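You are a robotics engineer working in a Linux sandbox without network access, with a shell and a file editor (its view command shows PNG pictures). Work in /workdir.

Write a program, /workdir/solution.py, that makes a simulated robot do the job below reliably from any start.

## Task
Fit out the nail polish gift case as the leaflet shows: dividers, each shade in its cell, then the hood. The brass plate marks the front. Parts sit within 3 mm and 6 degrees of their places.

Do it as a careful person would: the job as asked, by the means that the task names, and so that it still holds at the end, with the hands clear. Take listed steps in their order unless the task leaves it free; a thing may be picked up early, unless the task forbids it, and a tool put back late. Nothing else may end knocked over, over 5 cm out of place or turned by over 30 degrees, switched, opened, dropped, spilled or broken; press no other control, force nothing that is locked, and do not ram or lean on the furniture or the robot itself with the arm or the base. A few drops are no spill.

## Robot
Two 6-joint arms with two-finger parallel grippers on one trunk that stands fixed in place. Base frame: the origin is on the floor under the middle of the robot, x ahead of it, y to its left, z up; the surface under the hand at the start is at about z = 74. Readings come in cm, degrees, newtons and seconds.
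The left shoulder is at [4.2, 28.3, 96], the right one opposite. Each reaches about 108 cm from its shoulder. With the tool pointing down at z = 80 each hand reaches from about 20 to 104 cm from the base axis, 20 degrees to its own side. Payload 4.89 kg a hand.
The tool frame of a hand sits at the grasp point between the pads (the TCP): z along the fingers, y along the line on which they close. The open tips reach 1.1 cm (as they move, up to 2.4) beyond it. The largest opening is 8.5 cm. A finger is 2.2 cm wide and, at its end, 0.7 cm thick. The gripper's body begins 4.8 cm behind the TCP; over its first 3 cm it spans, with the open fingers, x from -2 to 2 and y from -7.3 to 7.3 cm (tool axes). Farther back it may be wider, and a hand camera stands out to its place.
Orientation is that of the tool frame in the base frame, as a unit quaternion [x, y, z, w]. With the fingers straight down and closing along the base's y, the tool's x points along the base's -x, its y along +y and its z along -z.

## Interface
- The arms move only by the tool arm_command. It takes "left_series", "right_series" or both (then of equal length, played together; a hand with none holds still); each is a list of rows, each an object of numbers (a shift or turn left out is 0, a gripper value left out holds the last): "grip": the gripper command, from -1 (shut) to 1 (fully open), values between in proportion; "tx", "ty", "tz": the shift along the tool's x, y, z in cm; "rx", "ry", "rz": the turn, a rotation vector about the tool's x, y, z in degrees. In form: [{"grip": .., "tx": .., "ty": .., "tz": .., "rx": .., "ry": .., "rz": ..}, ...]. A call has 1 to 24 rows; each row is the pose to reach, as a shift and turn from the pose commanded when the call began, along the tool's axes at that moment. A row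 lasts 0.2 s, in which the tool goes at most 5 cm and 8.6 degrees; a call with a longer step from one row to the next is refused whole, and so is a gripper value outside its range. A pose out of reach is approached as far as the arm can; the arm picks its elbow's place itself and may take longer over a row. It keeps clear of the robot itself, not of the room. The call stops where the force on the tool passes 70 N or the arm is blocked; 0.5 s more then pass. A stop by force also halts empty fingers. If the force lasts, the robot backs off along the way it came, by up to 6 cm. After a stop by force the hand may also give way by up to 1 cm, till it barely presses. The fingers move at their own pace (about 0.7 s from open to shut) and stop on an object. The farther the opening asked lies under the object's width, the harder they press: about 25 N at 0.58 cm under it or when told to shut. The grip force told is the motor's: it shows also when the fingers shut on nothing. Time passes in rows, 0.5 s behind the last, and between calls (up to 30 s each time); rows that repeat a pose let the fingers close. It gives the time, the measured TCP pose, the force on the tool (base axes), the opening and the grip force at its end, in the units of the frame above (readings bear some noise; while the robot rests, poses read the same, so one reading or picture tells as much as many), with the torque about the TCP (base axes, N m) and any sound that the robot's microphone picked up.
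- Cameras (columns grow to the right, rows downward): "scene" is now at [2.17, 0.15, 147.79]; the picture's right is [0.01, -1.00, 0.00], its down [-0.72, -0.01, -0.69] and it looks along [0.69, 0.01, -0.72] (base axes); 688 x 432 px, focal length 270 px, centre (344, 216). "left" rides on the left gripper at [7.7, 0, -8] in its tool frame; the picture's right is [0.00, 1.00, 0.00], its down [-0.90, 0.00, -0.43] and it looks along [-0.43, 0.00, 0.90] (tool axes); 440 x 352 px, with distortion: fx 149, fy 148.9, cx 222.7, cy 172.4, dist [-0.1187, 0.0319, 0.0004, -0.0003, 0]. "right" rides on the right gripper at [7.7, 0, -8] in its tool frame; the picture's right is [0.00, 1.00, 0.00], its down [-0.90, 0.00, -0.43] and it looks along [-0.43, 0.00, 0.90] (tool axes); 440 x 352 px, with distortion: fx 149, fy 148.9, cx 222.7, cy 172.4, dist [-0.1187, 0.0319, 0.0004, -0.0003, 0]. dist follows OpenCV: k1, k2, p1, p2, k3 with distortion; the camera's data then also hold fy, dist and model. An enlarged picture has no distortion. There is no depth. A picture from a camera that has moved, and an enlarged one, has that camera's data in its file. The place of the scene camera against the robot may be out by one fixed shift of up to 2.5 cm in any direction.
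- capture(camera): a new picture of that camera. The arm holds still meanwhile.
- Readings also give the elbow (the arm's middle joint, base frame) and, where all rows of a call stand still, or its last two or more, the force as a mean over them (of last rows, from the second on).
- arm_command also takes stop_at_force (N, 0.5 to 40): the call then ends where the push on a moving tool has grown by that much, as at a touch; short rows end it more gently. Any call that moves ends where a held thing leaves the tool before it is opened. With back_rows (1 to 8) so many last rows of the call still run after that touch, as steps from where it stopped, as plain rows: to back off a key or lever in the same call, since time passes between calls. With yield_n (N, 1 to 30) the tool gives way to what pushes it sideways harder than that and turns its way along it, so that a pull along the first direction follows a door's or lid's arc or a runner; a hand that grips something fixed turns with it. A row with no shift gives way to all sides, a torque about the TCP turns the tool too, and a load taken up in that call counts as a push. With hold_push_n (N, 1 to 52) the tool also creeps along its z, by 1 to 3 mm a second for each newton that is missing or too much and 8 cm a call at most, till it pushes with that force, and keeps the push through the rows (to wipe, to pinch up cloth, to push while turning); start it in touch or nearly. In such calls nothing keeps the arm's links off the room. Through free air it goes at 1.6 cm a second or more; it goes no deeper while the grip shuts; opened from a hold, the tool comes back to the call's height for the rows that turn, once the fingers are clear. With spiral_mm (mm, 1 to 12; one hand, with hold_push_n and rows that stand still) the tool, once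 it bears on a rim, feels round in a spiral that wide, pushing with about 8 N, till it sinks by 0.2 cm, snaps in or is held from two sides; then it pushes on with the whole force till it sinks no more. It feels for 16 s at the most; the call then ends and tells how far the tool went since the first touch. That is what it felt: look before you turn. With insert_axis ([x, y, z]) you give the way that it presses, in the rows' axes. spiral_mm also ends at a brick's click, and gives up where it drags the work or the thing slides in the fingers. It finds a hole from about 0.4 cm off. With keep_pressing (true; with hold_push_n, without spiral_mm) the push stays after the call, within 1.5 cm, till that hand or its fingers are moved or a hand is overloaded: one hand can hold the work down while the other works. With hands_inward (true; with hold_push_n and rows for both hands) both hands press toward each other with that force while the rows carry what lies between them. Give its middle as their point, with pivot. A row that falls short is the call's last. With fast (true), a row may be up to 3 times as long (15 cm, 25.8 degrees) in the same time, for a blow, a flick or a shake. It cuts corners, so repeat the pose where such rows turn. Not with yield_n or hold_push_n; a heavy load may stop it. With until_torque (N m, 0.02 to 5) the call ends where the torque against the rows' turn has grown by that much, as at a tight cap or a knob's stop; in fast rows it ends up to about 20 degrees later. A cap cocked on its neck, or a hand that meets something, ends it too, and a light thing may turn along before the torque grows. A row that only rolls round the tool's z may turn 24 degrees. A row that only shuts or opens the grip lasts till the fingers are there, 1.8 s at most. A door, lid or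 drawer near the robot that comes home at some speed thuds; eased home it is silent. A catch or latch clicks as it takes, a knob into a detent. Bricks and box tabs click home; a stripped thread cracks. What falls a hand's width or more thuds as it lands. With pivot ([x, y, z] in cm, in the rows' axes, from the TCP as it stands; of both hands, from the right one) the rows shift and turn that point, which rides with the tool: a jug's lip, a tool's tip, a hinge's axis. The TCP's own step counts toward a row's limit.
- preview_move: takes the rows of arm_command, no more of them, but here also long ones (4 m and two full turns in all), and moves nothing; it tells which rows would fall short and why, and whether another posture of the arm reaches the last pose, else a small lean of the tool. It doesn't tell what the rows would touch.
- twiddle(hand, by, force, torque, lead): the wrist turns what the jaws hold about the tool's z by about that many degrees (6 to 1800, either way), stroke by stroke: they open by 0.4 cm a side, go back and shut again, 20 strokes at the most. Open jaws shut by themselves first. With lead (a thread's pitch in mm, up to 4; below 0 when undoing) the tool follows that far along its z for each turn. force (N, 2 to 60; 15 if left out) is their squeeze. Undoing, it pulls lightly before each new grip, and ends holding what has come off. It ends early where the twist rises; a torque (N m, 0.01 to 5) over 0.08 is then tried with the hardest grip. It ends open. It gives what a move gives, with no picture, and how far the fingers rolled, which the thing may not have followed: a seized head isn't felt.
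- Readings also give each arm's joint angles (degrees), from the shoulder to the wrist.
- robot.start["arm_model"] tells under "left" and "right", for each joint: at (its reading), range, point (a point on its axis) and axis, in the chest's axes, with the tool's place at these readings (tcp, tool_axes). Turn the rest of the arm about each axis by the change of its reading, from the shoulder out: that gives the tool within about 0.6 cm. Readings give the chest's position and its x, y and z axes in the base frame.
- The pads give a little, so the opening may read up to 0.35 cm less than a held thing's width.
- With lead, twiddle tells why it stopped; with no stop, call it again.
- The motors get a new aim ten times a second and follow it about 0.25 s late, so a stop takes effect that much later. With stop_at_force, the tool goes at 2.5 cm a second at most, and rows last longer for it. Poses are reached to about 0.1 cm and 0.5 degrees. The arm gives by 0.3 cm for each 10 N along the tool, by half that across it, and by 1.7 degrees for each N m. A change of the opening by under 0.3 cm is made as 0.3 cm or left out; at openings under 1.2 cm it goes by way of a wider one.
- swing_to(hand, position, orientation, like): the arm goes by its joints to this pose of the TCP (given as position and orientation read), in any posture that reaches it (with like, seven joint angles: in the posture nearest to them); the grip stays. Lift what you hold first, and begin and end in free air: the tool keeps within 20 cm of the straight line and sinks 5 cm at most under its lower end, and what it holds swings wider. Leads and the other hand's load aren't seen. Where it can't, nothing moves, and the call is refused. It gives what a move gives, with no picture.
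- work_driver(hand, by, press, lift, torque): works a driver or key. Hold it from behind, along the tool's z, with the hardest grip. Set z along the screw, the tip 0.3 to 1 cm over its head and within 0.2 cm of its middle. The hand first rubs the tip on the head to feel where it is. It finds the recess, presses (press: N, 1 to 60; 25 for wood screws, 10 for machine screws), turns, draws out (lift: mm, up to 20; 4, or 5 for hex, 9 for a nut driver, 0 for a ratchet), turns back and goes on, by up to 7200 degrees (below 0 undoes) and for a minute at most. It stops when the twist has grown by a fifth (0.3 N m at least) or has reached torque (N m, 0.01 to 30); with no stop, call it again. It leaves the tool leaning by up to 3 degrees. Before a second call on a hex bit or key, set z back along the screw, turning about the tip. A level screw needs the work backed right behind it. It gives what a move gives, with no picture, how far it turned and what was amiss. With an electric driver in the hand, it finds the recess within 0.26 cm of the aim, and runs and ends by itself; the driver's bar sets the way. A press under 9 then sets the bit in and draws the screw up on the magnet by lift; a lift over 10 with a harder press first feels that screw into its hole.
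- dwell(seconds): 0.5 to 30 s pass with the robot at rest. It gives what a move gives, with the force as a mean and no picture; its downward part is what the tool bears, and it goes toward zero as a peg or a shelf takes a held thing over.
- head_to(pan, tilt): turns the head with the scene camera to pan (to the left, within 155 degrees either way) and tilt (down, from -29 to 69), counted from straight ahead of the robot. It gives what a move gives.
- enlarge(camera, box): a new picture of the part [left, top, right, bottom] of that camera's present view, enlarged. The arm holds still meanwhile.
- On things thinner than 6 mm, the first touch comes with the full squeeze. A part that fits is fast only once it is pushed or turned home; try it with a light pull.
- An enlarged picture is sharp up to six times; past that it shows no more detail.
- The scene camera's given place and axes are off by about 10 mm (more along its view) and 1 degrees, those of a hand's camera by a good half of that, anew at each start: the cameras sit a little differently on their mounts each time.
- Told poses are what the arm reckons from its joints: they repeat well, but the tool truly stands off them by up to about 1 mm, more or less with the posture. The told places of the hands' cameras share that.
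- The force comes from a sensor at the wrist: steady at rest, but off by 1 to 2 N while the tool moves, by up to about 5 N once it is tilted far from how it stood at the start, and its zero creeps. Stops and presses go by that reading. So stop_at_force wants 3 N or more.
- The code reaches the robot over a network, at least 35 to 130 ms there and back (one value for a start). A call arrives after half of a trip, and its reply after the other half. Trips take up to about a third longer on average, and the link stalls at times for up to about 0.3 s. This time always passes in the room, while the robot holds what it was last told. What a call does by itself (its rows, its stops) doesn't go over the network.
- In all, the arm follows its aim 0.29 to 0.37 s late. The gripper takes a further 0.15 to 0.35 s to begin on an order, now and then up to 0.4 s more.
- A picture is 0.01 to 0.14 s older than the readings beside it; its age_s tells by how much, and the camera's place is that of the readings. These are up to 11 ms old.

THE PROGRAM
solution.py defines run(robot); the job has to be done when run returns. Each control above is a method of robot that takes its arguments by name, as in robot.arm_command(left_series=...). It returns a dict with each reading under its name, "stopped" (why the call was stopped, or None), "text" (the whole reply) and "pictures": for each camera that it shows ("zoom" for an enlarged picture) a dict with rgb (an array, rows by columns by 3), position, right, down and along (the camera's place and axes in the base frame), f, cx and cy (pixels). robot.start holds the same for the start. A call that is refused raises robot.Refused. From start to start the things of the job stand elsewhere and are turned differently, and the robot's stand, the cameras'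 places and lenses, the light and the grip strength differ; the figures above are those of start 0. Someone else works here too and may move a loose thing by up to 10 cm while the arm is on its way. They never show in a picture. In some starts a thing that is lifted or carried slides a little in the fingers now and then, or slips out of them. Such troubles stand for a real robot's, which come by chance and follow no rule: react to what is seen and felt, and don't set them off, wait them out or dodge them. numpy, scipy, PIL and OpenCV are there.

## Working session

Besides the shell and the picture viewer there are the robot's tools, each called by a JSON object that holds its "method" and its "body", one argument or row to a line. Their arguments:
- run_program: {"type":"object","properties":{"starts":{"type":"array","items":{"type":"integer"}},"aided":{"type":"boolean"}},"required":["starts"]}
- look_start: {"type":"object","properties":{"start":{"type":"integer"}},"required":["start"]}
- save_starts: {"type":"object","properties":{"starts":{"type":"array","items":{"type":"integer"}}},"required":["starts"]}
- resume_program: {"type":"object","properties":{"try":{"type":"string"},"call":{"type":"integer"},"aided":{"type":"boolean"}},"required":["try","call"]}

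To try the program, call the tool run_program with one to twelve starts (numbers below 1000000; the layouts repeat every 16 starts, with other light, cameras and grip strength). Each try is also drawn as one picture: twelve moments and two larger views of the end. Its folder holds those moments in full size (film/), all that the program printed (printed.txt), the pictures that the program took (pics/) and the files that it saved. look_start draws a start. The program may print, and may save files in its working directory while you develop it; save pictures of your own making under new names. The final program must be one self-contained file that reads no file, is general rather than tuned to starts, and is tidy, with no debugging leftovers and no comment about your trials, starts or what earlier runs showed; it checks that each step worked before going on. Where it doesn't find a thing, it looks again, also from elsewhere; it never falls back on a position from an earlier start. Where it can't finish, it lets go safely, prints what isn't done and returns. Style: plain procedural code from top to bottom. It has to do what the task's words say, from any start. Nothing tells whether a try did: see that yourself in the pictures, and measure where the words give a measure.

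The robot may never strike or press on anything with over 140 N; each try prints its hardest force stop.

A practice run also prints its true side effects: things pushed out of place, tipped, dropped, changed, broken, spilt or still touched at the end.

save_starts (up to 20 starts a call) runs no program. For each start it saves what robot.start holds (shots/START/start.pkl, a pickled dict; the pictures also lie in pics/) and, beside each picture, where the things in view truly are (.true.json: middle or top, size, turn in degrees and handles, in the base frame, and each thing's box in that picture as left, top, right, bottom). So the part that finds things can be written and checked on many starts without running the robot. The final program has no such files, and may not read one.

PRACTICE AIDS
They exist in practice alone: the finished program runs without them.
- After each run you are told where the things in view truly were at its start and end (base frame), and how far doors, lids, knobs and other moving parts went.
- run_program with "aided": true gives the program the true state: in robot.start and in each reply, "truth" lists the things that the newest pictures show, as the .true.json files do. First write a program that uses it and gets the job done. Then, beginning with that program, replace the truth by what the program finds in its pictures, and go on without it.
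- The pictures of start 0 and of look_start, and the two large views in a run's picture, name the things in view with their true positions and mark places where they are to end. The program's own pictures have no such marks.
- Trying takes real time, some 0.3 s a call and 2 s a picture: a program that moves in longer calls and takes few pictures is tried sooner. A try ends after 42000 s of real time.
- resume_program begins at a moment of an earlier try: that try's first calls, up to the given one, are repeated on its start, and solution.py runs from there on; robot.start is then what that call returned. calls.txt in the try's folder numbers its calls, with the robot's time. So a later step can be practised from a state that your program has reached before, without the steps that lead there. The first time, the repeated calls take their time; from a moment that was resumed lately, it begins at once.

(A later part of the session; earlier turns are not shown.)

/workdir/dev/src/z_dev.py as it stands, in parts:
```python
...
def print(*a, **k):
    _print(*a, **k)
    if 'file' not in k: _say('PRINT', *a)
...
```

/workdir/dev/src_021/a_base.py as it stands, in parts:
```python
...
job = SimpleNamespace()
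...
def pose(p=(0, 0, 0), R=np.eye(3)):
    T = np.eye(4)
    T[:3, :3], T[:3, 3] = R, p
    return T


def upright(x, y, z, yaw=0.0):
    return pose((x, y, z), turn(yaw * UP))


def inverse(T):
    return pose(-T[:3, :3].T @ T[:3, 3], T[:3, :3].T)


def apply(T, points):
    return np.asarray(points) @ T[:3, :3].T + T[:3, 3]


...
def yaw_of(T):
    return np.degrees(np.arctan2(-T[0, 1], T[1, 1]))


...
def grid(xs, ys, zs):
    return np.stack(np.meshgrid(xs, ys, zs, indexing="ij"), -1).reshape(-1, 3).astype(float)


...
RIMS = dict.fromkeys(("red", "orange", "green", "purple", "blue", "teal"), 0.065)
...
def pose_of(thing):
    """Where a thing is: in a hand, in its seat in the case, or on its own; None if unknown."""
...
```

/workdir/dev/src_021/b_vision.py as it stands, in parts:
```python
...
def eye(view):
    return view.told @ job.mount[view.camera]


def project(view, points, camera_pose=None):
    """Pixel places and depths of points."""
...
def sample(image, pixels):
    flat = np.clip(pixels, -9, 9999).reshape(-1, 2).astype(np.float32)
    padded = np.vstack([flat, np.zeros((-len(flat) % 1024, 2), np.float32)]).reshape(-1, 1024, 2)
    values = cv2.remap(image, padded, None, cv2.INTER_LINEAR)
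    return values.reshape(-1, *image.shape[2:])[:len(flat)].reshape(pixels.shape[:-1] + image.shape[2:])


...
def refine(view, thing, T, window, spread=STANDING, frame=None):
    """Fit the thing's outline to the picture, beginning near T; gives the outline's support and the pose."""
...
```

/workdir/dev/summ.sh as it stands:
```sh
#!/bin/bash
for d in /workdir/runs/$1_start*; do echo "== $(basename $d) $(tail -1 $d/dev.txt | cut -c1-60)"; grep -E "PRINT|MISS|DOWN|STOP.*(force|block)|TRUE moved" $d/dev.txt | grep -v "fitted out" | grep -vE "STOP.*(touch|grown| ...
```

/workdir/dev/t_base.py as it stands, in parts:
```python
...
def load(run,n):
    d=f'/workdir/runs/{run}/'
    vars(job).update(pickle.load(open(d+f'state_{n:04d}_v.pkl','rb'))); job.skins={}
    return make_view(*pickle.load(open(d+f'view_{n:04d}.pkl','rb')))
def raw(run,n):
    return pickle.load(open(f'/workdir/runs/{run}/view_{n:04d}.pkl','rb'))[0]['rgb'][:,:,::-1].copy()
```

{"method": "run_program", "body": {
  "starts": [34,35,36,37,38,39,40,41,42,43,44,45],
  "aided": true
}}

```text
start 34: the program ran to its end; ended at 710 s after 378 calls; force stops 0; side effects: none; picture: runs/023_start34/film.png
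truly, at the start (base frame, cm): gift case middle [75.7, -0.2, 75.6], turned 98.0 degrees; pink divider middle [75.5, -17.0, 76.1], turned -90.0 degrees; pink divider middle [79.5, -17.0, 76.1], turned -90.0 degrees; cream divider middle [83.5, -17.0, 76.1], turned -90.0 degrees; cream divider middle [87.5, -17.0, 76.1], turned -90.0 degrees; red polish bottle middle [74.8, 14.2, 77.7], turned 18.0 degrees; orange polish bottle middle [85.9, 19.1, 77.7], turned -4.0 degrees; yellow polish bottle middle [68.5, -21.3, 77.7], turned -100.0 degrees; pink polish bottle middle [90.3, -1.5, 77.7], turned 100.0 degrees; white polish bottle middle [89.9, 9.3, 77.7], turned -70.0 degrees; green polish bottle middle [61.9, 16.1, 77.7], turned -7.0 degrees; purple polish bottle middle [67.5, 32.3, 77.7], turned 11.0 degrees; blue polish bottle middle [76.7, 32.0, 77.7], turned -177.0 degrees; teal polish bottle middle [94.5, 25.2, 77.7], turned 84.0 degrees; clear hood middle [79.4, -33.7, 78.4], turned 156.0 degrees
truly, at the end (base frame, cm): gift case middle [75.7, -0.2, 75.6], turned 97.0 degrees; pink divider middle [73.9, -0.4, 76.1], turned -82.0 degrees; pink divider middle [77.5, 0.1, 76.1], turned -82.0 degrees; cream divider middle [75.5, 1.7, 76.1], turned -172.0 degrees; cream divider middle [76.0, -2.0, 76.1], turned 8.0 degrees; red polish bottle middle [72.5, -4.3, 78.3], turned 6.0 degrees; orange polish bottle middle [72.1, -0.8, 78.3], turned 7.0 degrees; yellow polish bottle middle [71.5, 3.0, 78.3], turned -82.0 degrees; pink polish bottle middle [76.2, -3.8, 78.3], turned 98.0 degrees; white polish bottle middle [75.7, -0.1, 78.3], turned -82.0 degrees; green polish bottle middle [75.2, 3.5, 78.3], turned 7.0 degrees; purple polish bottle middle [79.7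, -3.2, 78.3], turned -173.0 degrees; blue polish bottle middle [79.3, 0.3, 78.3], turned -173.0 degrees; teal polish bottle middle [78.8, 3.9, 78.3], turned 96.0 degrees; clear hood middle [75.6, -0.2, 80.6], turned -172.0 degrees
The gift case is fitted out.

start 35: the program ran to its end; ended at 821 s after 419 calls; force stops 0; side effects: none; picture: runs/023_start35/film.png
truly, at the start (base frame, cm): gift case middle [77.5, -15.5, 75.6], turned 172.0 degrees; pink divider middle [70.5, -32.0, 76.1], turned -90.0 degrees; pink divider middle [74.5, -32.0, 76.1], turned -90.0 degrees; cream divider middle [78.5, -32.0, 76.1], turned -90.0 degrees; cream divider middle [82.5, -32.0, 76.1], turned -90.0 degrees; red polish bottle middle [79.3, 0.8, 77.7], turned -103.0 degrees; orange polish bottle middle [67.9, 6.7, 77.7], turned 50.0 degrees; yellow polish bottle middle [74.7, 9.5, 77.7], turned 167.0 degrees; pink polish bottle middle [59.8, 7.0, 77.7], turned 144.0 degrees; white polish bottle middle [93.3, -23.8, 77.7], turned -118.0 degrees; green polish bottle middle [61.4, -12.8, 77.7], turned 150.0 degrees; purple polish bottle middle [67.6, 0.5, 77.7], turned -17.0 degrees; blue polish bottle middle [83.2, 17.2, 77.7], turned -129.0 degrees; teal polish bottle middle [102.1, 4.6, 77.7], turned -72.0 degrees; clear hood middle [84.6, -51.1, 78.4], turned -66.0 degrees
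truly, at the end (base frame, cm): gift case middle [77.6, -15.5, 75.6], turned 172.0 degrees; pink divider middle [77.4, -17.3, 76.1], turned -8.0 degrees; pink divider middle [77.9, -13.7, 76.1], turned -8.0 degrees; cream divider middle [75.8, -15.3, 76.1], turned -98.0 degrees; cream divider middle [79.4, -15.8, 76.1], turned -98.0 degrees; red polish bottle middle [80.7, -19.5, 78.3], turned -98.0 degrees; orange polish bottle middle [77.1, -19.1, 78.3], turned 83.0 degrees; yellow polish bottle middle [73.4, -18.6, 78.3], turned 172.0 degrees; pink polish bottle middle [81.3, -16.0, 78.3], turned 172.0 degrees; white polish bottle middle [77.7, -15.6, 78.3], turned -100.0 degrees; green polish bottle middle [74.0, -14.9, 78.3], turned 82.0 degrees; purple polish bottle middle [81.7, -12.4, 78.3], turned -8.0 degrees; blue polish bottle middle [78.1, -11.9, 78.3], turned -98.0 degrees; teal polish bottle middle [74.6, -11.3, 78.3], turned -99.0 degrees; clear hood middle [77.6, -15.4, 80.6], turned -98.0 degrees
green polish: the right hand was stopped: stopped in row 6 (right hand): the held thing left the tool; the commanded pose is now the measured one
green polish: it has moved
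The gift case is fitted out.

start 36: the program ran to its end; ended at 701 s after 384 calls; force stops 0; side effects: none; picture: runs/023_start36/film.png
truly, at the start (base frame, cm): gift case middle [78.7, -4.0, 75.6], turned 77.0 degrees; pink divider middle [75.5, -22.0, 76.1], turned -90.0 degrees; pink divider middle [79.5, -22.0, 76.1], turned -90.0 degrees; cream divider middle [83.5, -22.0, 76.1], turned -90.0 degrees; cream divider middle [87.5, -22.0, 76.1], turned -90.0 degrees; red polish bottle middle [58.7, 2.9, 77.7], turned -15.0 degrees; orange polish bottle middle [97.5, -10.3, 77.7], turned 140.0 degrees; yellow polish bottle middle [55.6, -12.1, 77.7], turned -161.0 degrees; pink polish bottle middle [95.4, 23.8, 77.7], turned 58.0 degrees; white polish bottle middle [82.7, 10.9, 77.7], turned -50.0 degrees; green polish bottle middle [73.5, 9.9, 77.7], turned -138.0 degrees; purple polish bottle middle [80.1, 30.8, 77.7], turned 35.0 degrees; blue polish bottle middle [94.1, -25.1, 77.7], turned 15.0 degrees; teal polish bottle middle [80.0, 23.9, 77.7], turned -54.0 degrees; clear hood middle [74.7, -43.0, 78.4], turned 139.0 degrees
truly, at the end (base frame, cm): gift case middle [78.7, -4.0, 75.6], turned 77.0 degrees; pink divider middle [77.0, -3.6, 76.1], turned -103.0 degrees; pink divider middle [80.5, -4.4, 76.1], turned -103.0 degrees; cream divider middle [79.1, -2.2, 76.1], turned -13.0 degrees; cream divider middle [78.3, -5.7, 76.1], turned -13.0 degrees; red polish bottle middle [74.3, -6.7, 78.3], turned -13.0 degrees; orange polish bottle middle [75.2, -3.1, 78.3], turned 165.0 degrees; yellow polish bottle middle [76.0, 0.4, 78.3], turned 165.0 degrees; pink polish bottle middle [77.8, -7.5, 78.3], turned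 -13.0 degrees; white polish bottle middle [78.7, -4.0, 78.3], turned -13.0 degrees; green polish bottle middle [79.5, -0.3, 78.3], turned -103.0 degrees; purple polish bottle middle [81.5, -8.3, 78.3], turned 77.0 degrees; blue polish bottle middle [82.2, -4.7, 78.3], turned -13.0 degrees; teal polish bottle middle [83.1, -1.3, 78.3], turned -14.0 degrees; clear hood middle [78.7, -4.0, 80.6], turned 167.0 degrees
The gift case is fitted out.

start 37: the program ran to its end; ended at 712 s after 384 calls; force stops 0; side effects: none; picture: runs/023_start37/film.png
truly, at the start (base frame, cm): gift case middle [70.2, -13.5, 75.6], turned 168.0 degrees; pink divider middle [80.5, -32.0, 76.1], turned -90.0 degrees; pink divider middle [84.5, -32.0, 76.1], turned -90.0 degrees; cream divider middle [88.5, -32.0, 76.1], turned -90.0 degrees; cream divider middle [92.5, -32.0, 76.1], turned -90.0 degrees; red polish bottle middle [94.7, 8.5, 77.7], turned -3.0 degrees; orange polish bottle middle [77.9, 19.4, 77.7], turned -155.0 degrees; yellow polish bottle middle [98.1, 2.3, 77.7], turned -120.0 degrees; pink polish bottle middle [91.1, -7.7, 77.7], turned 71.0 degrees; white polish bottle middle [86.9, 2.0, 77.7], turned 4.0 degrees; green polish bottle middle [82.5, -9.2, 77.7], turned 178.0 degrees; purple polish bottle middle [92.9, -14.9, 77.7], turned 157.0 degrees; blue polish bottle middle [87.2, 16.3, 77.7], turned -119.0 degrees; teal polish bottle middle [93.1, 16.8, 77.7], turned 150.0 degrees; clear hood middle [66.6, -38.5, 78.4], turned -161.0 degrees
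truly, at the end (base frame, cm): gift case middle [70.2, -13.5, 75.6], turned 167.0 degrees; pink divider middle [70.6, -11.7, 76.1], turned -13.0 degrees; pink divider middle [69.8, -15.3, 76.1], turned -13.0 degrees; cream divider middle [68.4, -13.1, 76.1], turned -103.0 degrees; cream divider middle [71.9, -13.9, 76.1], turned -103.0 degrees; red polish bottle middle [72.9, -17.8, 78.3], turned -12.0 degrees; orange polish bottle middle [69.4, -17.0, 78.3], turned 168.0 degrees; yellow polish bottle middle [65.8, -16.3, 78.3], turned -103.0 degrees; pink polish bottle middle [73.8, -14.3, 78.3], turned 77.0 degrees; white polish bottle middle [70.1, -13.5, 78.3], turned -13.0 degrees; green polish bottle middle [66.6, -12.7, 78.3], turned 167.0 degrees; purple polish bottle middle [74.7, -10.7, 78.3], turned 167.0 degrees; blue polish bottle middle [71.0, -10.0, 78.3], turned -103.0 degrees; teal polish bottle middle [67.4, -9.2, 78.3], turned 78.0 degrees; clear hood middle [70.1, -13.5, 80.6], turned 167.0 degrees
hood: the right hand was stopped: stopped in row 7 (right hand): the held thing left the tool; the commanded pose is now the measured one
The gift case is fitted out.

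start 38: the program ran to its end; ended at 727 s after 405 calls; force stops 0; side effects: none; picture: runs/023_start38/film.png
truly, at the start (base frame, cm): gift case middle [83.6, -8.5, 75.6], turned -11.0 degrees; pink divider middle [80.5, -27.0, 76.1], turned -90.0 degrees; pink divider middle [84.5, -27.0, 76.1], turned -90.0 degrees; cream divider middle [88.5, -27.0, 76.1], turned -90.0 degrees; cream divider middle [92.5, -27.0, 76.1], turned -90.0 degrees; red polish bottle middle [58.8, 12.0, 77.7], turned 121.0 degrees; orange polish bottle middle [71.5, 17.9, 77.7], turned 77.0 degrees; yellow polish bottle middle [74.0, -26.5, 77.7], turned -138.0 degrees; pink polish bottle middle [65.2, 5.8, 77.7], turned 115.0 degrees; white polish bottle middle [90.9, 15.9, 77.7], turned -58.0 degrees; green polish bottle middle [97.4, 11.3, 77.7], turned 14.0 degrees; purple polish bottle middle [99.6, -8.6, 77.7], turned -1.0 degrees; blue polish bottle middle [69.6, -8.3, 77.7], turned -161.0 degrees; teal polish bottle middle [82.7, 4.2, 77.7], turned -2.0 degrees; clear hood middle [78.5, -51.8, 78.4], turned 140.0 degrees
truly, at the end (base frame, cm): gift case middle [83.5, -8.5, 75.6], turned -11.0 degrees; pink divider middle [83.2, -10.3, 76.1], turned 169.0 degrees; pink divider middle [83.9, -6.7, 76.1], turned -11.0 degrees; cream divider middle [85.4, -8.8, 76.1], turned -101.0 degrees; cream divider middle [81.8, -8.2, 76.1], turned -101.0 degrees; red polish bottle middle [80.6, -4.3, 78.3], turned 79.0 degrees; orange polish bottle middle [84.3, -4.9, 78.3], turned 84.0 degrees; yellow polish bottle middle [87.8, -5.6, 78.3], turned -100.0 degrees; pink polish bottle middle [80.0, -7.9, 78.3], turned 79.0 degrees; white polish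 bottle middle [83.5, -8.6, 78.3], turned -101.0 degrees; green polish bottle middle [87.0, -9.2, 78.3], turned -11.0 degrees; purple polish bottle middle [79.3, -11.4, 78.3], turned -11.0 degrees; blue polish bottle middle [82.9, -12.1, 78.3], turned 169.0 degrees; teal polish bottle middle [86.4, -12.8, 78.3], turned -11.0 degrees; clear hood middle [83.5, -8.6, 80.6], turned 169.0 degrees
The gift case is fitted out.

start 39: the program ran to its end; ended at 699 s after 359 calls; force stops 0; side effects: none; picture: runs/023_start39/film.png
truly, at the start (base frame, cm): gift case middle [68.8, -5.7, 75.6], turned 119.0 degrees; pink divider middle [80.5, -22.0, 76.1], turned -90.0 degrees; pink divider middle [84.5, -22.0, 76.1], turned -90.0 degrees; cream divider middle [88.5, -22.0, 76.1], turned -90.0 degrees; cream divider middle [92.5, -22.0, 76.1], turned -90.0 degrees; red polish bottle middle [101.8, 8.7, 77.7], turned 84.0 degrees; orange polish bottle middle [74.5, 24.1, 77.7], turned 66.0 degrees; yellow polish bottle middle [91.2, 12.7, 77.7], turned -157.0 degrees; pink polish bottle middle [81.2, 20.0, 77.7], turned 20.0 degrees; white polish bottle middle [94.9, 24.0, 77.7], turned 125.0 degrees; green polish bottle middle [92.2, -6.0, 77.7], turned 92.0 degrees; purple polish bottle middle [85.5, 31.2, 77.7], turned -146.0 degrees; blue polish bottle middle [89.1, 2.0, 77.7], turned 32.0 degrees; teal polish bottle middle [98.3, -4.9, 77.7], turned -90.0 degrees; clear hood middle [94.5, -38.1, 78.4], turned 109.0 degrees
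truly, at the end (base frame, cm): gift case middle [68.9, -5.7, 75.6], turned 119.0 degrees; pink divider middle [67.3, -6.6, 76.1], turned -61.0 degrees; pink divider middle [70.5, -4.8, 76.1], turned -61.0 degrees; cream divider middle [68.0, -4.1, 76.1], turned -151.0 degrees; cream divider middle [69.8, -7.3, 76.1], turned 29.0 degrees; red polish bottle middle [67.6, -10.7, 78.3], turned 120.0 degrees; orange polish bottle middle [65.7, -7.6, 78.3], turned 29.0 degrees; yellow polish bottle middle [63.9, -4.3, 78.3], turned -150.0 degrees; pink polish bottle middle [70.6, -8.9, 78.3], turned 29.0 degrees; white polish bottle middle [68.9, -5.7, 78.3], turned 120.0 degrees; green polish bottle middle [67.1, -2.5, 78.3], turned 120.0 degrees; purple polish bottle middle [73.8, -7.2, 78.3], turned -149.0 degrees; blue polish bottle middle [72.1, -4.0, 78.3], turned 29.0 degrees; teal polish bottle middle [70.3, -0.9, 78.3], turned -61.0 degrees; clear hood middle [68.9, -5.7, 80.6], turned 119.0 degrees
The gift case is fitted out.

start 40: the program ran to its end; ended at 681 s after 386 calls; force stops 0; side effects: none; picture: runs/023_start40/film.png
truly, at the start (base frame, cm): gift case middle [80.4, 0.6, 75.6], turned -90.0 degrees; pink divider middle [75.5, -17.0, 76.1], turned -90.0 degrees; pink divider middle [79.5, -17.0, 76.1], turned -90.0 degrees; cream divider middle [83.5, -17.0, 76.1], turned -90.0 degrees; cream divider middle [87.5, -17.0, 76.1], turned -90.0 degrees; red polish bottle middle [82.0, 18.8, 77.7], turned 120.0 degrees; orange polish bottle middle [78.4, 27.0, 77.7], turned -168.0 degrees; yellow polish bottle middle [97.6, 1.2, 77.7], turned 101.0 degrees; pink polish bottle middle [62.7, 4.1, 77.7], turned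 -32.0 degrees; white polish bottle middle [96.7, 16.7, 77.7], turned -154.0 degrees; green polish bottle middle [89.7, 18.1, 77.7], turned 146.0 degrees; purple polish bottle middle [91.4, 2.9, 77.7], turned 121.0 degrees; blue polish bottle middle [74.4, 19.2, 77.7], turned -70.0 degrees; teal polish bottle middle [68.7, -7.1, 77.7], turned -50.0 degrees; clear hood middle [94.9, -38.8, 78.4], turned 147.0 degrees
truly, at the end (base frame, cm): gift case middle [80.4, 0.5, 75.6], turned -90.0 degrees; pink divider middle [82.3, 0.5, 76.1], turned -90.0 degrees; pink divider middle [78.6, 0.5, 76.1], turned -90.0 degrees; cream divider middle [80.4, -1.3, 76.1], turned 0.0 degrees; cream divider middle [80.5, 2.3, 76.1], turned 180.0 degrees; red polish bottle middle [84.0, 4.1, 78.3], turned 90.0 degrees; orange polish bottle middle [84.0, 0.4, 78.3], turned -180.0 degrees; yellow polish bottle middle [84.0, -3.2, 78.3], turned 89.0 degrees; pink polish bottle middle [80.4, 4.2, 78.3], turned -1.0 degrees; white polish bottle middle [80.4, 0.5, 78.3], turned 180.0 degrees; green polish bottle middle [80.4, -3.1, 78.3], turned 179.0 degrees; purple polish bottle middle [76.7, 4.2, 78.3], turned 90.0 degrees; blue polish bottle middle [76.8, 0.6, 78.3], turned -89.0 degrees; teal polish bottle middle [76.7, -3.1, 78.3], turned -90.0 degrees; clear hood middle [80.4, 0.5, 80.6], turned 180.0 degrees
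The gift case is fitted out.

start 41: the program ran to its end; ended at 686 s after 374 calls; force stops 0; side effects: none; picture: runs/023_start41/film.png
truly, at the start (base frame, cm): gift case middle [52.8, -28.2, 75.6], turned 100.0 degrees; pink divider middle [65.5, -32.0, 76.1], turned -90.0 degrees; pink divider middle [69.5, -32.0, 76.1], turned -90.0 degrees; cream divider middle [73.5, -32.0, 76.1], turned -90.0 degrees; cream divider middle [77.5, -32.0, 76.1], turned -90.0 degrees; red polish bottle middle [62.2, 9.8, 77.7], turned -103.0 degrees; orange polish bottle middle [75.1, 16.7, 77.7], turned -178.0 degrees; yellow polish bottle middle [68.1, 18.6, 77.7], turned 126.0 degrees; pink polish bottle middle [57.2, -8.0, 77.7], turned -20.0 degrees; white polish bottle middle [85.8, 1.9, 77.7], turned 75.0 degrees; green polish bottle middle [84.9, -30.2, 77.7], turned 37.0 degrees; purple polish bottle middle [71.5, -3.1, 77.7], turned 68.0 degrees; blue polish bottle middle [75.7, -11.5, 77.7], turned 43.0 degrees; teal polish bottle middle [64.3, -6.7, 77.7], turned -110.0 degrees; clear hood middle [78.2, -51.0, 78.4], turned -98.0 degrees
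truly, at the end (base frame, cm): gift case middle [52.8, -28.3, 75.6], turned 101.0 degrees; pink divider middle [51.0, -28.7, 76.1], turned -79.0 degrees; pink divider middle [54.6, -28.0, 76.1], turned -79.0 degrees; cream divider middle [53.1, -30.1, 76.1], turned 10.0 degrees; cream divider middle [52.4, -26.5, 76.1], turned -170.0 degrees; red polish bottle middle [49.8, -32.5, 78.3], turned -80.0 degrees; orange polish bottle middle [49.1, -29.0, 78.3], turned -169.0 degrees; yellow polish bottle middle [48.5, -25.3, 78.3], turned 101.0 degrees; pink polish bottle middle [53.4, -31.9, 78.3], turned 11.0 degrees; white polish bottle middle [52.7, -28.3, 78.3], turned 100.0 degrees; green polish bottle middle [52.1, -24.7, 78.3], turned 11.0 degrees; purple polish bottle middle [57.1, -31.3, 78.3], turned 100.0 degrees; blue polish bottle middle [56.4, -27.6, 78.3], turned 11.0 degrees; teal polish bottle middle [55.6, -24.1, 78.3], turned -80.0 degrees; clear hood middle [52.8, -28.2, 80.6], turned -79.0 degrees
The gift case is fitted out.

start 42: the program ran to its end; ended at 765 s after 405 calls; force stops 0; side effects: none; picture: runs/023_start42/film.png
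truly, at the start (base frame, cm): gift case middle [74.7, -5.7, 75.6], turned 84.0 degrees; pink divider middle [80.5, -22.0, 76.1], turned -90.0 degrees; pink divider middle [84.5, -22.0, 76.1], turned -90.0 degrees; cream divider middle [88.5, -22.0, 76.1], turned -90.0 degrees; cream divider middle [92.5, -22.0, 76.1], turned -90.0 degrees; red polish bottle middle [88.4, -4.2, 77.7], turned 24.0 degrees; orange polish bottle middle [80.0, 17.8, 77.7], turned -46.0 degrees; yellow polish bottle middle [88.4, 12.4, 77.7], turned -61.0 degrees; pink polish bottle middle [106.3, 14.6, 77.7], turned 46.0 degrees; white polish bottle middle [77.8, 8.7, 77.7], turned 120.0 degrees; green polish bottle middle [94.3, -9.7, 77.7], turned 62.0 degrees; purple polish bottle middle [70.2, 15.6, 77.7], turned -87.0 degrees; blue polish bottle middle [94.2, 6.5, 77.7], turned -28.0 degrees; teal polish bottle middle [62.7, 19.6, 77.7], turned 162.0 degrees; clear hood middle [83.2, -50.5, 78.4], turned 171.0 degrees
truly, at the end (base frame, cm): gift case middle [74.5, -5.7, 75.6], turned 84.0 degrees; pink divider middle [72.7, -5.5, 76.1], turned -96.0 degrees; pink divider middle [76.3, -5.9, 76.1], turned -96.0 degrees; cream divider middle [74.7, -4.0, 76.1], turned -6.0 degrees; cream divider middle [74.3, -7.6, 76.1], turned -6.0 degrees; red polish bottle middle [70.6, -8.9, 78.3], turned 84.0 degrees; orange polish bottle middle [70.9, -5.4, 78.3], turned -7.0 degrees; yellow polish bottle middle [71.3, -1.8, 78.3], turned -96.0 degrees; pink polish bottle middle [74.1, -9.3, 78.3], turned -6.0 degrees; white polish bottle middle [74.5, -5.8, 78.3], turned 84.0 degrees; green polish bottle middle [75.0, -2.1, 78.3], turned 85.0 degrees; purple polish bottle middle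 [77.6, -9.6, 78.3], turned -97.0 degrees; blue polish bottle middle [78.2, -6.1, 78.3], turned -94.0 degrees; teal polish bottle middle [78.6, -2.6, 78.3], turned 174.0 degrees; clear hood middle [74.5, -5.7, 80.6], turned 174.0 degrees
The gift case is fitted out.

start 43: the program ran to its end; ended at 713 s after 391 calls; force stops 0; side effects: none; picture: runs/023_start43/film.png
truly, at the start (base frame, cm): gift case middle [77.3, -2.1, 75.6], turned -91.0 degrees; pink divider middle [70.5, -22.0, 76.1], turned -90.0 degrees; pink divider middle [74.5, -22.0, 76.1], turned -90.0 degrees; cream divider middle [78.5, -22.0, 76.1], turned -90.0 degrees; cream divider middle [82.5, -22.0, 76.1], turned -90.0 degrees; red polish bottle middle [83.5, 19.1, 77.7], turned 105.0 degrees; orange polish bottle middle [82.5, 29.8, 77.7], turned -10.0 degrees; yellow polish bottle middle [84.3, 8.0, 77.7], turned -109.0 degrees; pink polish bottle middle [68.1, 21.6, 77.7], turned -152.0 degrees; white polish bottle middle [54.2, -1.7, 77.7], turned -50.0 degrees; green polish bottle middle [60.6, -2.5, 77.7], turned -22.0 degrees; purple polish bottle middle [66.4, 11.9, 77.7], turned -102.0 degrees; blue polish bottle middle [91.9, 23.4, 77.7], turned -35.0 degrees; teal polish bottle middle [89.2, -10.0, 77.7], turned 5.0 degrees; clear hood middle [78.0, -43.3, 78.4], turned 18.0 degrees
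truly, at the end (base frame, cm): gift case middle [77.3, -2.1, 75.6], turned -91.0 degrees; pink divider middle [79.1, -2.2, 76.1], turned -91.0 degrees; pink divider middle [75.5, -2.0, 76.1], turned -91.0 degrees; cream divider middle [77.3, -3.9, 76.1], turned -1.0 degrees; cream divider middle [77.3, -0.3, 76.1], turned -1.0 degrees; red polish bottle middle [80.8, 1.4, 78.3], turned 89.0 degrees; orange polish bottle middle [80.9, -2.3, 78.3], turned -2.0 degrees; yellow polish bottle middle [80.8, -5.8, 78.3], turned -93.0 degrees; pink polish bottle middle [77.3, 1.6, 78.3], turned 179.0 degrees; white polish bottle middle [77.2, -2.1, 78.3], turned -91.0 degrees; green polish bottle middle [77.2, -5.8, 78.3], turned -2.0 degrees; purple polish bottle middle [73.7, 1.5, 78.3], turned -91.0 degrees; blue polish bottle middle [73.6, -2.1, 78.3], turned -2.0 degrees; teal polish bottle middle [73.6, -5.7, 78.3], turned -1.0 degrees; clear hood middle [77.3, -2.2, 80.6], turned -1.0 degrees
The gift case is fitted out.

start 44: the program ran to its end; ended at 747 s after 390 calls; force stops 0; side effects: none; picture: runs/023_start44/film.png
truly, at the start (base frame, cm): gift case middle [68.8, -13.0, 75.6], turned -42.0 degrees; pink divider middle [80.5, -32.0, 76.1], turned -90.0 degrees; pink divider middle [84.5, -32.0, 76.1], turned -90.0 degrees; cream divider middle [88.5, -32.0, 76.1], turned -90.0 degrees; cream divider middle [92.5, -32.0, 76.1], turned -90.0 degrees; red polish bottle middle [96.4, -9.1, 77.7], turned 115.0 degrees; orange polish bottle middle [80.2, 13.8, 77.7], turned -121.0 degrees; yellow polish bottle middle [96.9, -18.5, 77.7], turned -113.0 degrees; pink polish bottle middle [91.0, 9.5, 77.7], turned 158.0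 degrees; white polish bottle middle [87.5, -3.4, 77.7], turned -24.0 degrees; green polish bottle middle [73.9, -28.5, 77.7], turned 25.0 degrees; purple polish bottle middle [103.6, 2.4, 77.7], turned 99.0 degrees; blue polish bottle middle [83.6, -21.5, 77.7], turned -102.0 degrees; teal polish bottle middle [85.3, 19.5, 77.7], turned -100.0 degrees; clear hood middle [85.7, -49.4, 78.4], turned -52.0 degrees
truly, at the end (base frame, cm): gift case middle [68.8, -13.0, 75.6], turned -42.0 degrees; pink divider middle [67.6, -14.3, 76.1], turned -42.0 degrees; pink divider middle [70.0, -11.6, 76.1], turned -43.0 degrees; cream divider middle [70.2, -14.2, 76.1], turned -132.0 degrees; cream divider middle [67.5, -11.7, 76.1], turned -132.0 degrees; red polish bottle middle [68.6, -7.7, 78.3], turned 138.0 degrees; orange polish bottle middle [71.2, -10.3, 78.3], turned -134.0 degrees; yellow polish bottle middle [74.0, -12.8, 78.3], turned -133.0 degrees; pink polish bottle middle [66.0, -10.5, 78.3], turned 138.0 degrees; white polish bottle middle [68.9, -12.9, 78.3], turned -43.0 degrees; green polish bottle middle [71.5, -15.4, 78.3], turned 48.0 degrees; purple polish bottle middle [63.7, -13.1, 78.3], turned 139.0 degrees; blue polish bottle middle [66.2, -15.6, 78.3], turned -43.0 degrees; teal polish bottle middle [69.0, -18.2, 78.3], turned -131.0 degrees; clear hood middle [68.8, -13.0, 80.6], turned -43.0 degrees
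The gift case is fitted out.

start 45: the program ran to its end; ended at 734 s after 409 calls; force stops 0; side effects: none; picture: runs/023_start45/film.png
truly, at the start (base frame, cm): gift case middle [91.6, -10.1, 75.6], turned -12.0 degrees; pink divider middle [75.5, -27.0, 76.1], turned -90.0 degrees; pink divider middle [79.5, -27.0, 76.1], turned -90.0 degrees; cream divider middle [83.5, -27.0, 76.1], turned -90.0 degrees; cream divider middle [87.5, -27.0, 76.1], turned -90.0 degrees; red polish bottle middle [63.5, -11.6, 77.7], turned 28.0 degrees; orange polish bottle middle [86.2, 9.0, 77.7], turned 0.0 degrees; yellow polish bottle middle [91.6, 13.5, 77.7], turned -77.0 degrees; pink polish bottle middle [94.4, 3.3, 77.7], turned -169.0 degrees; white polish bottle middle [59.2, -0.8, 77.7], turned -32.0 degrees; green polish bottle middle [75.4, 10.7, 77.7], turned -24.0 degrees; purple polish bottle middle [77.9, -1.3, 77.7], turned -27.0 degrees; blue polish bottle middle [94.3, -21.7, 77.7], turned -97.0 degrees; teal polish bottle middle [73.9, -14.8, 77.7], turned 66.0 degrees; clear hood middle [68.3, -53.3, 78.4], turned 117.0 degrees
truly, at the end (base frame, cm): gift case middle [91.6, -9.9, 75.6], turned -12.0 degrees; pink divider middle [92.0, -8.1, 76.1], turned -12.0 degrees; pink divider middle [91.2, -11.7, 76.1], turned -12.0 degrees; cream divider middle [93.4, -10.3, 76.1], turned -102.0 degrees; cream divider middle [89.8, -9.5, 76.1], turned -102.0 degrees; red polish bottle middle [88.9, -5.5, 78.3], turned -13.0 degrees; orange polish bottle middle [92.4, -6.3, 78.3], turned -16.0 degrees; yellow polish bottle middle [96.0, -7.1, 78.3], turned -102.0 degrees; pink polish bottle middle [88.0, -9.2, 78.3],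 turned 168.0 degrees; white polish bottle middle [91.5, -9.8, 78.3], turned -12.0 degrees; green polish bottle middle [95.1, -10.6, 78.3], turned -14.0 degrees; purple polish bottle middle [87.3, -12.6, 78.3], turned -13.0 degrees; blue polish bottle middle [90.9, -13.4, 78.3], turned -104.0 degrees; teal polish bottle middle [94.4, -14.1, 78.3], turned 77.0 degrees; clear hood middle [91.6, -9.9, 80.6], turned 78.0 degrees
The gift case is fitted out.
```

```bash
cd /workdir && ls runs/023_start38 | grep -vE "^(o_|view_|state_)"; grep -hE "SEAT.*polish" runs/023_start*/dev.txt | awk '{e=$(NF-2)-$NF; if (e<0) e=-e; if (e>1.2 || $NF>2.5 || $NF<-2.5) print}' | cut -c1-100; dev/summ.sh 023 | cut -c1-130; grep -B3 "SEAT orange" runs/023_start38/dev.txt runs/023_start45/dev.txt | cut -c1-220
```

```text
calls.txt
dev.txt
film
film.png
pics
printed.txt
solution.py
[346 t676] SEAT teal polish 2.37 true -0.75
[189 t347] SEAT orange polish 5.93 true 0.39
[197 t360] SEAT orange polish -9.97 true -5.61
[314 t566] SEAT teal polish -3.28 true -3.12
[279 t526] SEAT pink polish -3.93 true -3.24
[205 t372] SEAT orange polish 4.68 true -0.77
[213 t383] SEAT orange polish 1.47 true -3.77
[284 t509] SEAT white polish -3.94 true -3.62
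== 023_start34 [378 t710] PRINT The gift case is fitted out.
[259 t487] DOWN pink polish [62.   -8.   74.08] yaw -0.00 tilt 0.00
== 023_start35 [419 t821] PRINT The gift case is fitted out.
[214 t403] PRINT green polish: the right hand was stopped: stopped in row 6 (right hand): the held thing left the tool; the comman
[226 t424] PRINT green polish: it has moved
[255 t495] DOWN green polish [62.   -5.   74.01] yaw -0.00 tilt 0.00
== 023_start36 [384 t701] PRINT The gift case is fitted out.
== 023_start37 [384 t712] PRINT The gift case is fitted out.
[356 t662] PRINT hood: the right hand was stopped: stopped in row 7 (right hand): the held thing left the tool; the commanded pose
== 023_start38 [405 t727] PRINT The gift case is fitted out.
[195 t357] PRINT straightened orange polish 5.926466598677478
[203 t370] PRINT straightened orange polish -9.97064900923172
== 023_start39 [359 t699] PRINT The gift case is fitted out.
== 023_start40 [386 t681] PRINT The gift case is fitted out.
== 023_start41 [374 t686] PRINT The gift case is fitted out.
[111 t203] MISS left cream divider [-0.06  0.01  4.4 ]
== 023_start42 [405 t765] PRINT The gift case is fitted out.
[280 t534] DOWN pink polish [59.   -5.   74.04] yaw -90.00 tilt 0.00
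== 023_start43 [391 t713] PRINT The gift case is fitted out.
[320 t576] PRINT straightened teal polish -3.2771146512139033
== 023_start44 [390 t747] PRINT The gift case is fitted out.
[285 t536] PRINT straightened pink polish -3.926390211296096
== 023_start45 [409 t734] PRINT The gift case is fitted out.
[123 t230] MISS left cream divider [0.08 0.   4.36]
[211 t382] PRINT straightened orange polish 4.683442229476618
[290 t520] PRINT straightened white polish -3.9351183269498495
runs/023_start38/dev.txt-[185 t342] HOME orange polish [0.02 0.04 0.  ]
runs/023_start38/dev.txt-[189 t347]    TRUE moved orange polish bottle [84.2 -5.  78.3] 80.0 0 from [71.5 17.9 77.7]
runs/023_start38/dev.txt-[189 t347]      refine orange polish v189 w0.5 share 0.47 [84.2  -5.1  74.61] yaw -4.47 tilt 0.10 shift [ 0.04 -0.08 -0.  ] 5.93
runs/023_start38/dev.txt:[189 t347] SEAT orange polish 5.93 true 0.39
runs/023_start38/dev.txt-[195 t357] PRINT straightened orange polish 5.926466598677478
runs/023_start38/dev.txt-[197 t360]    TRUE moved pink divider [83.8 -6.7 76.1] -11.0 0 from [ 83.2 -10.3  76.1]
runs/023_start38/dev.txt-[197 t360]      refine orange polish v197 w0.5 share 0.57 [84.26 -5.07 74.62] yaw -20.36 tilt 0.10 shift [ 0.11 -0.05  0.  ] -9.97
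runs/023_start38/dev.txt:[197 t360] SEAT orange polish -9.97 true -5.61
--
runs/023_start45/dev.txt-[201 t367] HOME orange polish [-0.    0.05  0.33]
runs/023_start45/dev.txt-[205 t372]    TRUE moved orange polish bottle [92.4 -6.3 78.3] -13.0 0 from [86.2  9.  77.7]
runs/023_start45/dev.txt-[205 t372]      refine orange polish v205 w0.5 share 0.48 [92.38 -6.34 74.65] yaw -7.55 tilt 0.05 shift [0.04 0.04 0.  ] 4.68
runs/023_start45/dev.txt:[205 t372] SEAT orange polish 4.68 true -0.77
runs/023_start45/dev.txt-[211 t382] PRINT straightened orange polish 4.683442229476618
runs/023_start45/dev.txt-[213 t383]      refine orange polish v213 w0.5 share 0.53 [92.36 -6.35 74.65] yaw -10.76 tilt 0.05 shift [0.03 0.03 0.  ] 1.47
runs/023_start45/dev.txt:[213 t383] SEAT orange polish 1.47 true -3.77
```

```bash
cd /workdir/dev && cat mont.py; cat > t.py <<'EOF'
from t_base import *
import re
items=[]
for d in sorted(glob.glob('/workdir/runs/02[23]_start*')):
    for l in open(d+'/dev.txt'):
        m=re.match(r'\[(\d+) t\d+\] SEAT (\w+) polish (\S+) true (\S+)',l)
        if m: items.append((d.split('/')[-1],int(m[1]),m[2],float(m[3]),float(m[4])))
pickle.dump(items,open('tw.pkl','wb')); print(len(items))
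sel=[i for i in items if i[2]=='orange' and i[0][-2:] in('38','45')]+[i for i in items if i[0]=='023_start35' and i[2]=='teal']+[i for i in items if i[0]=='023_start41' and i[2] in('red','white','pink','blue')]
ims=[]
for run,n,c,e,t in sel:
    v=load(run,n); th=job.things[c+' polish']; T=pose_of(th)
    p=project(v,apply(T,[0,0,3.3]))[0].astype(int); r=int(2.5*v.focal[0]/(eye(v)[2,3]-T[2,3]-3.3))
    im=cv2.getRectSubPix(raw(run,n),(2*r,2*r),tuple(map(float,p))); print(run,n,c,e,t,r,apply(inverse(T),eye(v)[:3,3]))
    ims.append(cv2.resize(im,(330,330),interpolation=cv2.INTER_CUBIC))
cv2.imwrite('a.png',np.vstack([np.hstack(ims[i:i+3]) for i in (0,3,6)]))
EOF
python3 t.py
```

```text
import sys,cv2,numpy as np
def mont(ims,cols,scale=1.0):
    ims=[cv2.resize(i,None,fx=scale,fy=scale,interpolation=cv2.INTER_CUBIC if scale>1 else cv2.INTER_AREA) if scale!=1 else i for i in ims]
    h=max(i.shape[0] for i in ims); w=max(i.shape[1] for i in ims)
    rows=(len(ims)+cols-1)//cols
    o=np.zeros((rows*h,cols*w,3),np.uint8)
    for k,i in enumerate(ims): o[k//cols*h:k//cols*h+i.shape[0],k%cols*w:k%cols*w+i.shape[1]]=i
    return o
if __name__=='__main__':
    out,cols,scale=sys.argv[1],int(sys.argv[2]),float(sys.argv[3])
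    cv2.imwrite(out,mont([cv2.imread(f) for f in sys.argv[4:]],cols,scale))
123
023_start38 189 orange 5.93 0.39 93 [ 0.06 -0.18 19.72]
023_start38 197 orange -9.97 -5.61 92 [-0.05 -0.06 19.84]
023_start45 205 orange 4.68 -0.77 112 [ 0.01 -0.02 21.81]
023_start45 213 orange 1.47 -3.77 112 [ 0.03 -0.07 21.73]
023_start35 346 teal 2.37 -0.75 101 [ 0.04  0.02 21.71]
023_start41 205 red -0.4 -0.56 96 [-0.04  0.01 19.45]
023_start41 251 white -0.83 -0.36 108 [ 0.19 -0.22 21.52]
023_start41 274 pink 0.33 0.65 97 [ 0.13 -0.02 20.27]
023_start41 323 blue 0.47 0.55 96 [ 0.11  0.01 20.21]
```

View /workdir/dev/a.png

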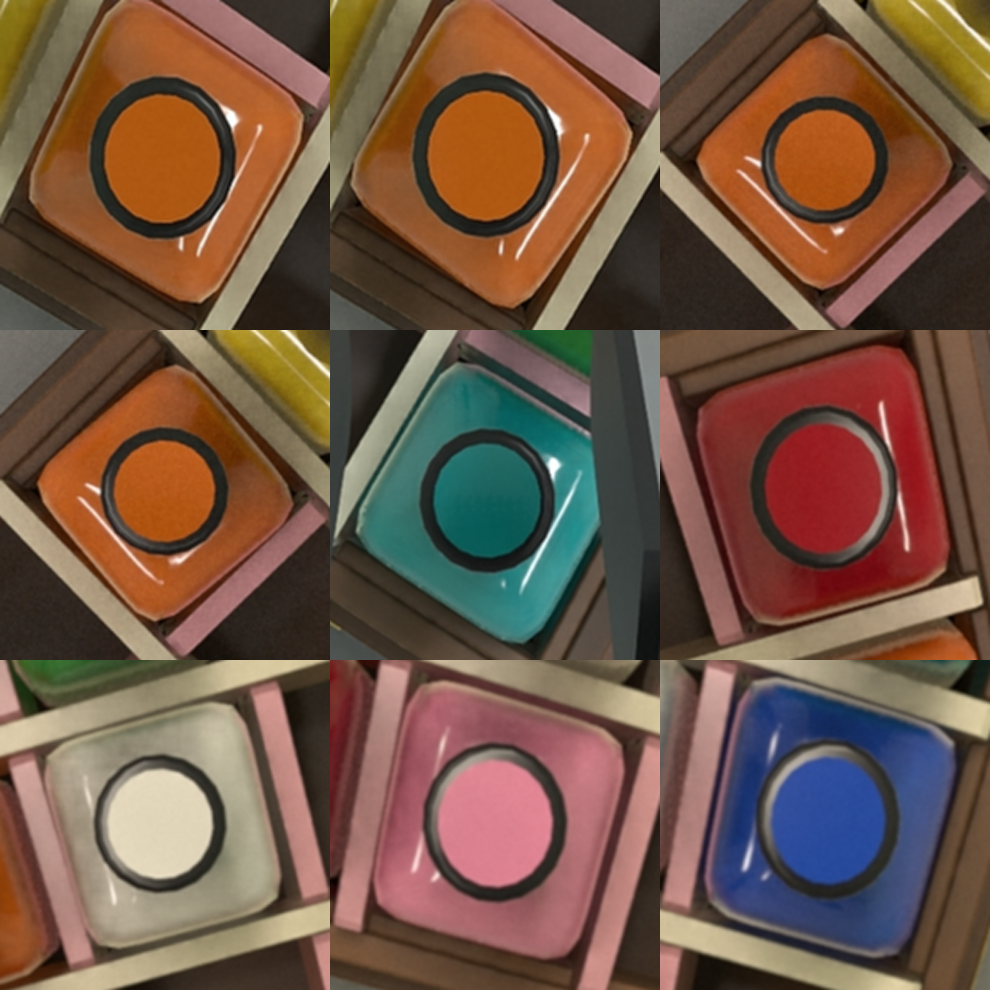

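```bash
cd /workdir/dev && cat > t.py <<'EOF'
from t_base import *
from multiprocessing import Pool
items=pickle.load(open('tw.pkl','rb'))
R0=dict(RIMS); crisp0=crisp
def twist(view, thing, T):
    along=np.linspace(-1.0,1.0,15); across=np.arange(1.36,1.6,0.01)
    base=grid(across,along,[3.29])
    sc=[]; yaws=np.arange(-9,9.1,0.25)
    for yaw in yaws:
        tot=0
        for q in range(4):
            P=apply(T@upright(0,0,0,yaw+90*q),base)
            px=project(view,P)[0]
            rgb=sample(view.rgb,px).reshape(len(across),len(along),3)
            d=(rgb[4:]-rgb[:-4])
            tot+=np.linalg.norm(d.mean(1),axis=1).max()
        sc.append(tot)
    return yaws[np.argmax(sc)]
def f(it):
    global crisp
    run,n,c,e,t=it
    v=load(run,n); th=job.things[c+' polish']; T=pose_of(th); out=[]
    for var in range(4):
        RIMS.clear(); RIMS.update(R0 if var in(0,1) else {})
        crisp=crisp0 if var==0 else (lambda v,th,T,p: np.ones(len(p),bool))
        if var==3: RIMS.update({k:0.02 for k in R0})
        s,S=refine(v,th,T,0.5 if var<3 else 0.3)
        out+=[yaw_of(inverse(T)@S)-t,s]
        if var==2: S2=pose(S[:3,3],T[:3,:3])
    out+=[twist(v,th,S2)-t,1]
    return out
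with Pool(2) as P: R=np.array(P.map(f,items))
for k in range(5):
    print(k,np.percentile(abs(R[:,2*k]),[50,80,90,95,99,100]),'share',np.percentile(R[:,2*k+1],[0,10,50]),'bias',R[:,2*k].mean())
for it,r in zip(items,R):
    if abs(r[::2]).max()>1.5: print(it,r[::2])
EOF
OMP_NUM_THREADS=1 python3 t.py
```

```text
0 [0.31 0.59 0.86 1.3  5.41 5.54] share [0.37 0.48 0.62] bias 0.13233195905870726
1 [0.31 0.59 0.86 1.3  5.41 5.54] share [0.37 0.48 0.62] bias 0.13233195905870726
2 [0.31 0.47 0.6  0.81 1.28 1.36] share [0.44 0.61 0.78] bias 0.03639932331553058
3 [0.27 0.47 0.66 0.83 1.37 1.57] share [0.61 0.69 0.81] bias 0.009558274306233239
4 [0.27 0.5  0.58 0.68 1.04 1.14] share [1. 1. 1.] bias 0.030813008130081296
('023_start34', 350, 'purple', 0.0, -0.45) [-0.87 -0.87  0.47  1.57 -0.05]
('023_start35', 346, 'teal', 2.37, -0.75) [3.12 3.12 0.42 0.76 0.25]
('023_start38', 189, 'orange', 5.93, 0.39) [5.54 5.54 0.01 0.49 0.11]
('023_start38', 197, 'orange', -9.97, -5.61) [-4.36 -4.36  0.4  -0.4   0.36]
('023_start38', 351, 'blue', 0.0, -0.65) [-1.84 -1.84 -0.   -0.05  0.15]
('023_start45', 205, 'orange', 4.68, -0.77) [ 5.45  5.45  0.5  -0.91  0.52]
('023_start45', 213, 'orange', 1.47, -3.77) [ 5.24  5.24 -0.1   0.13 -0.23]
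```

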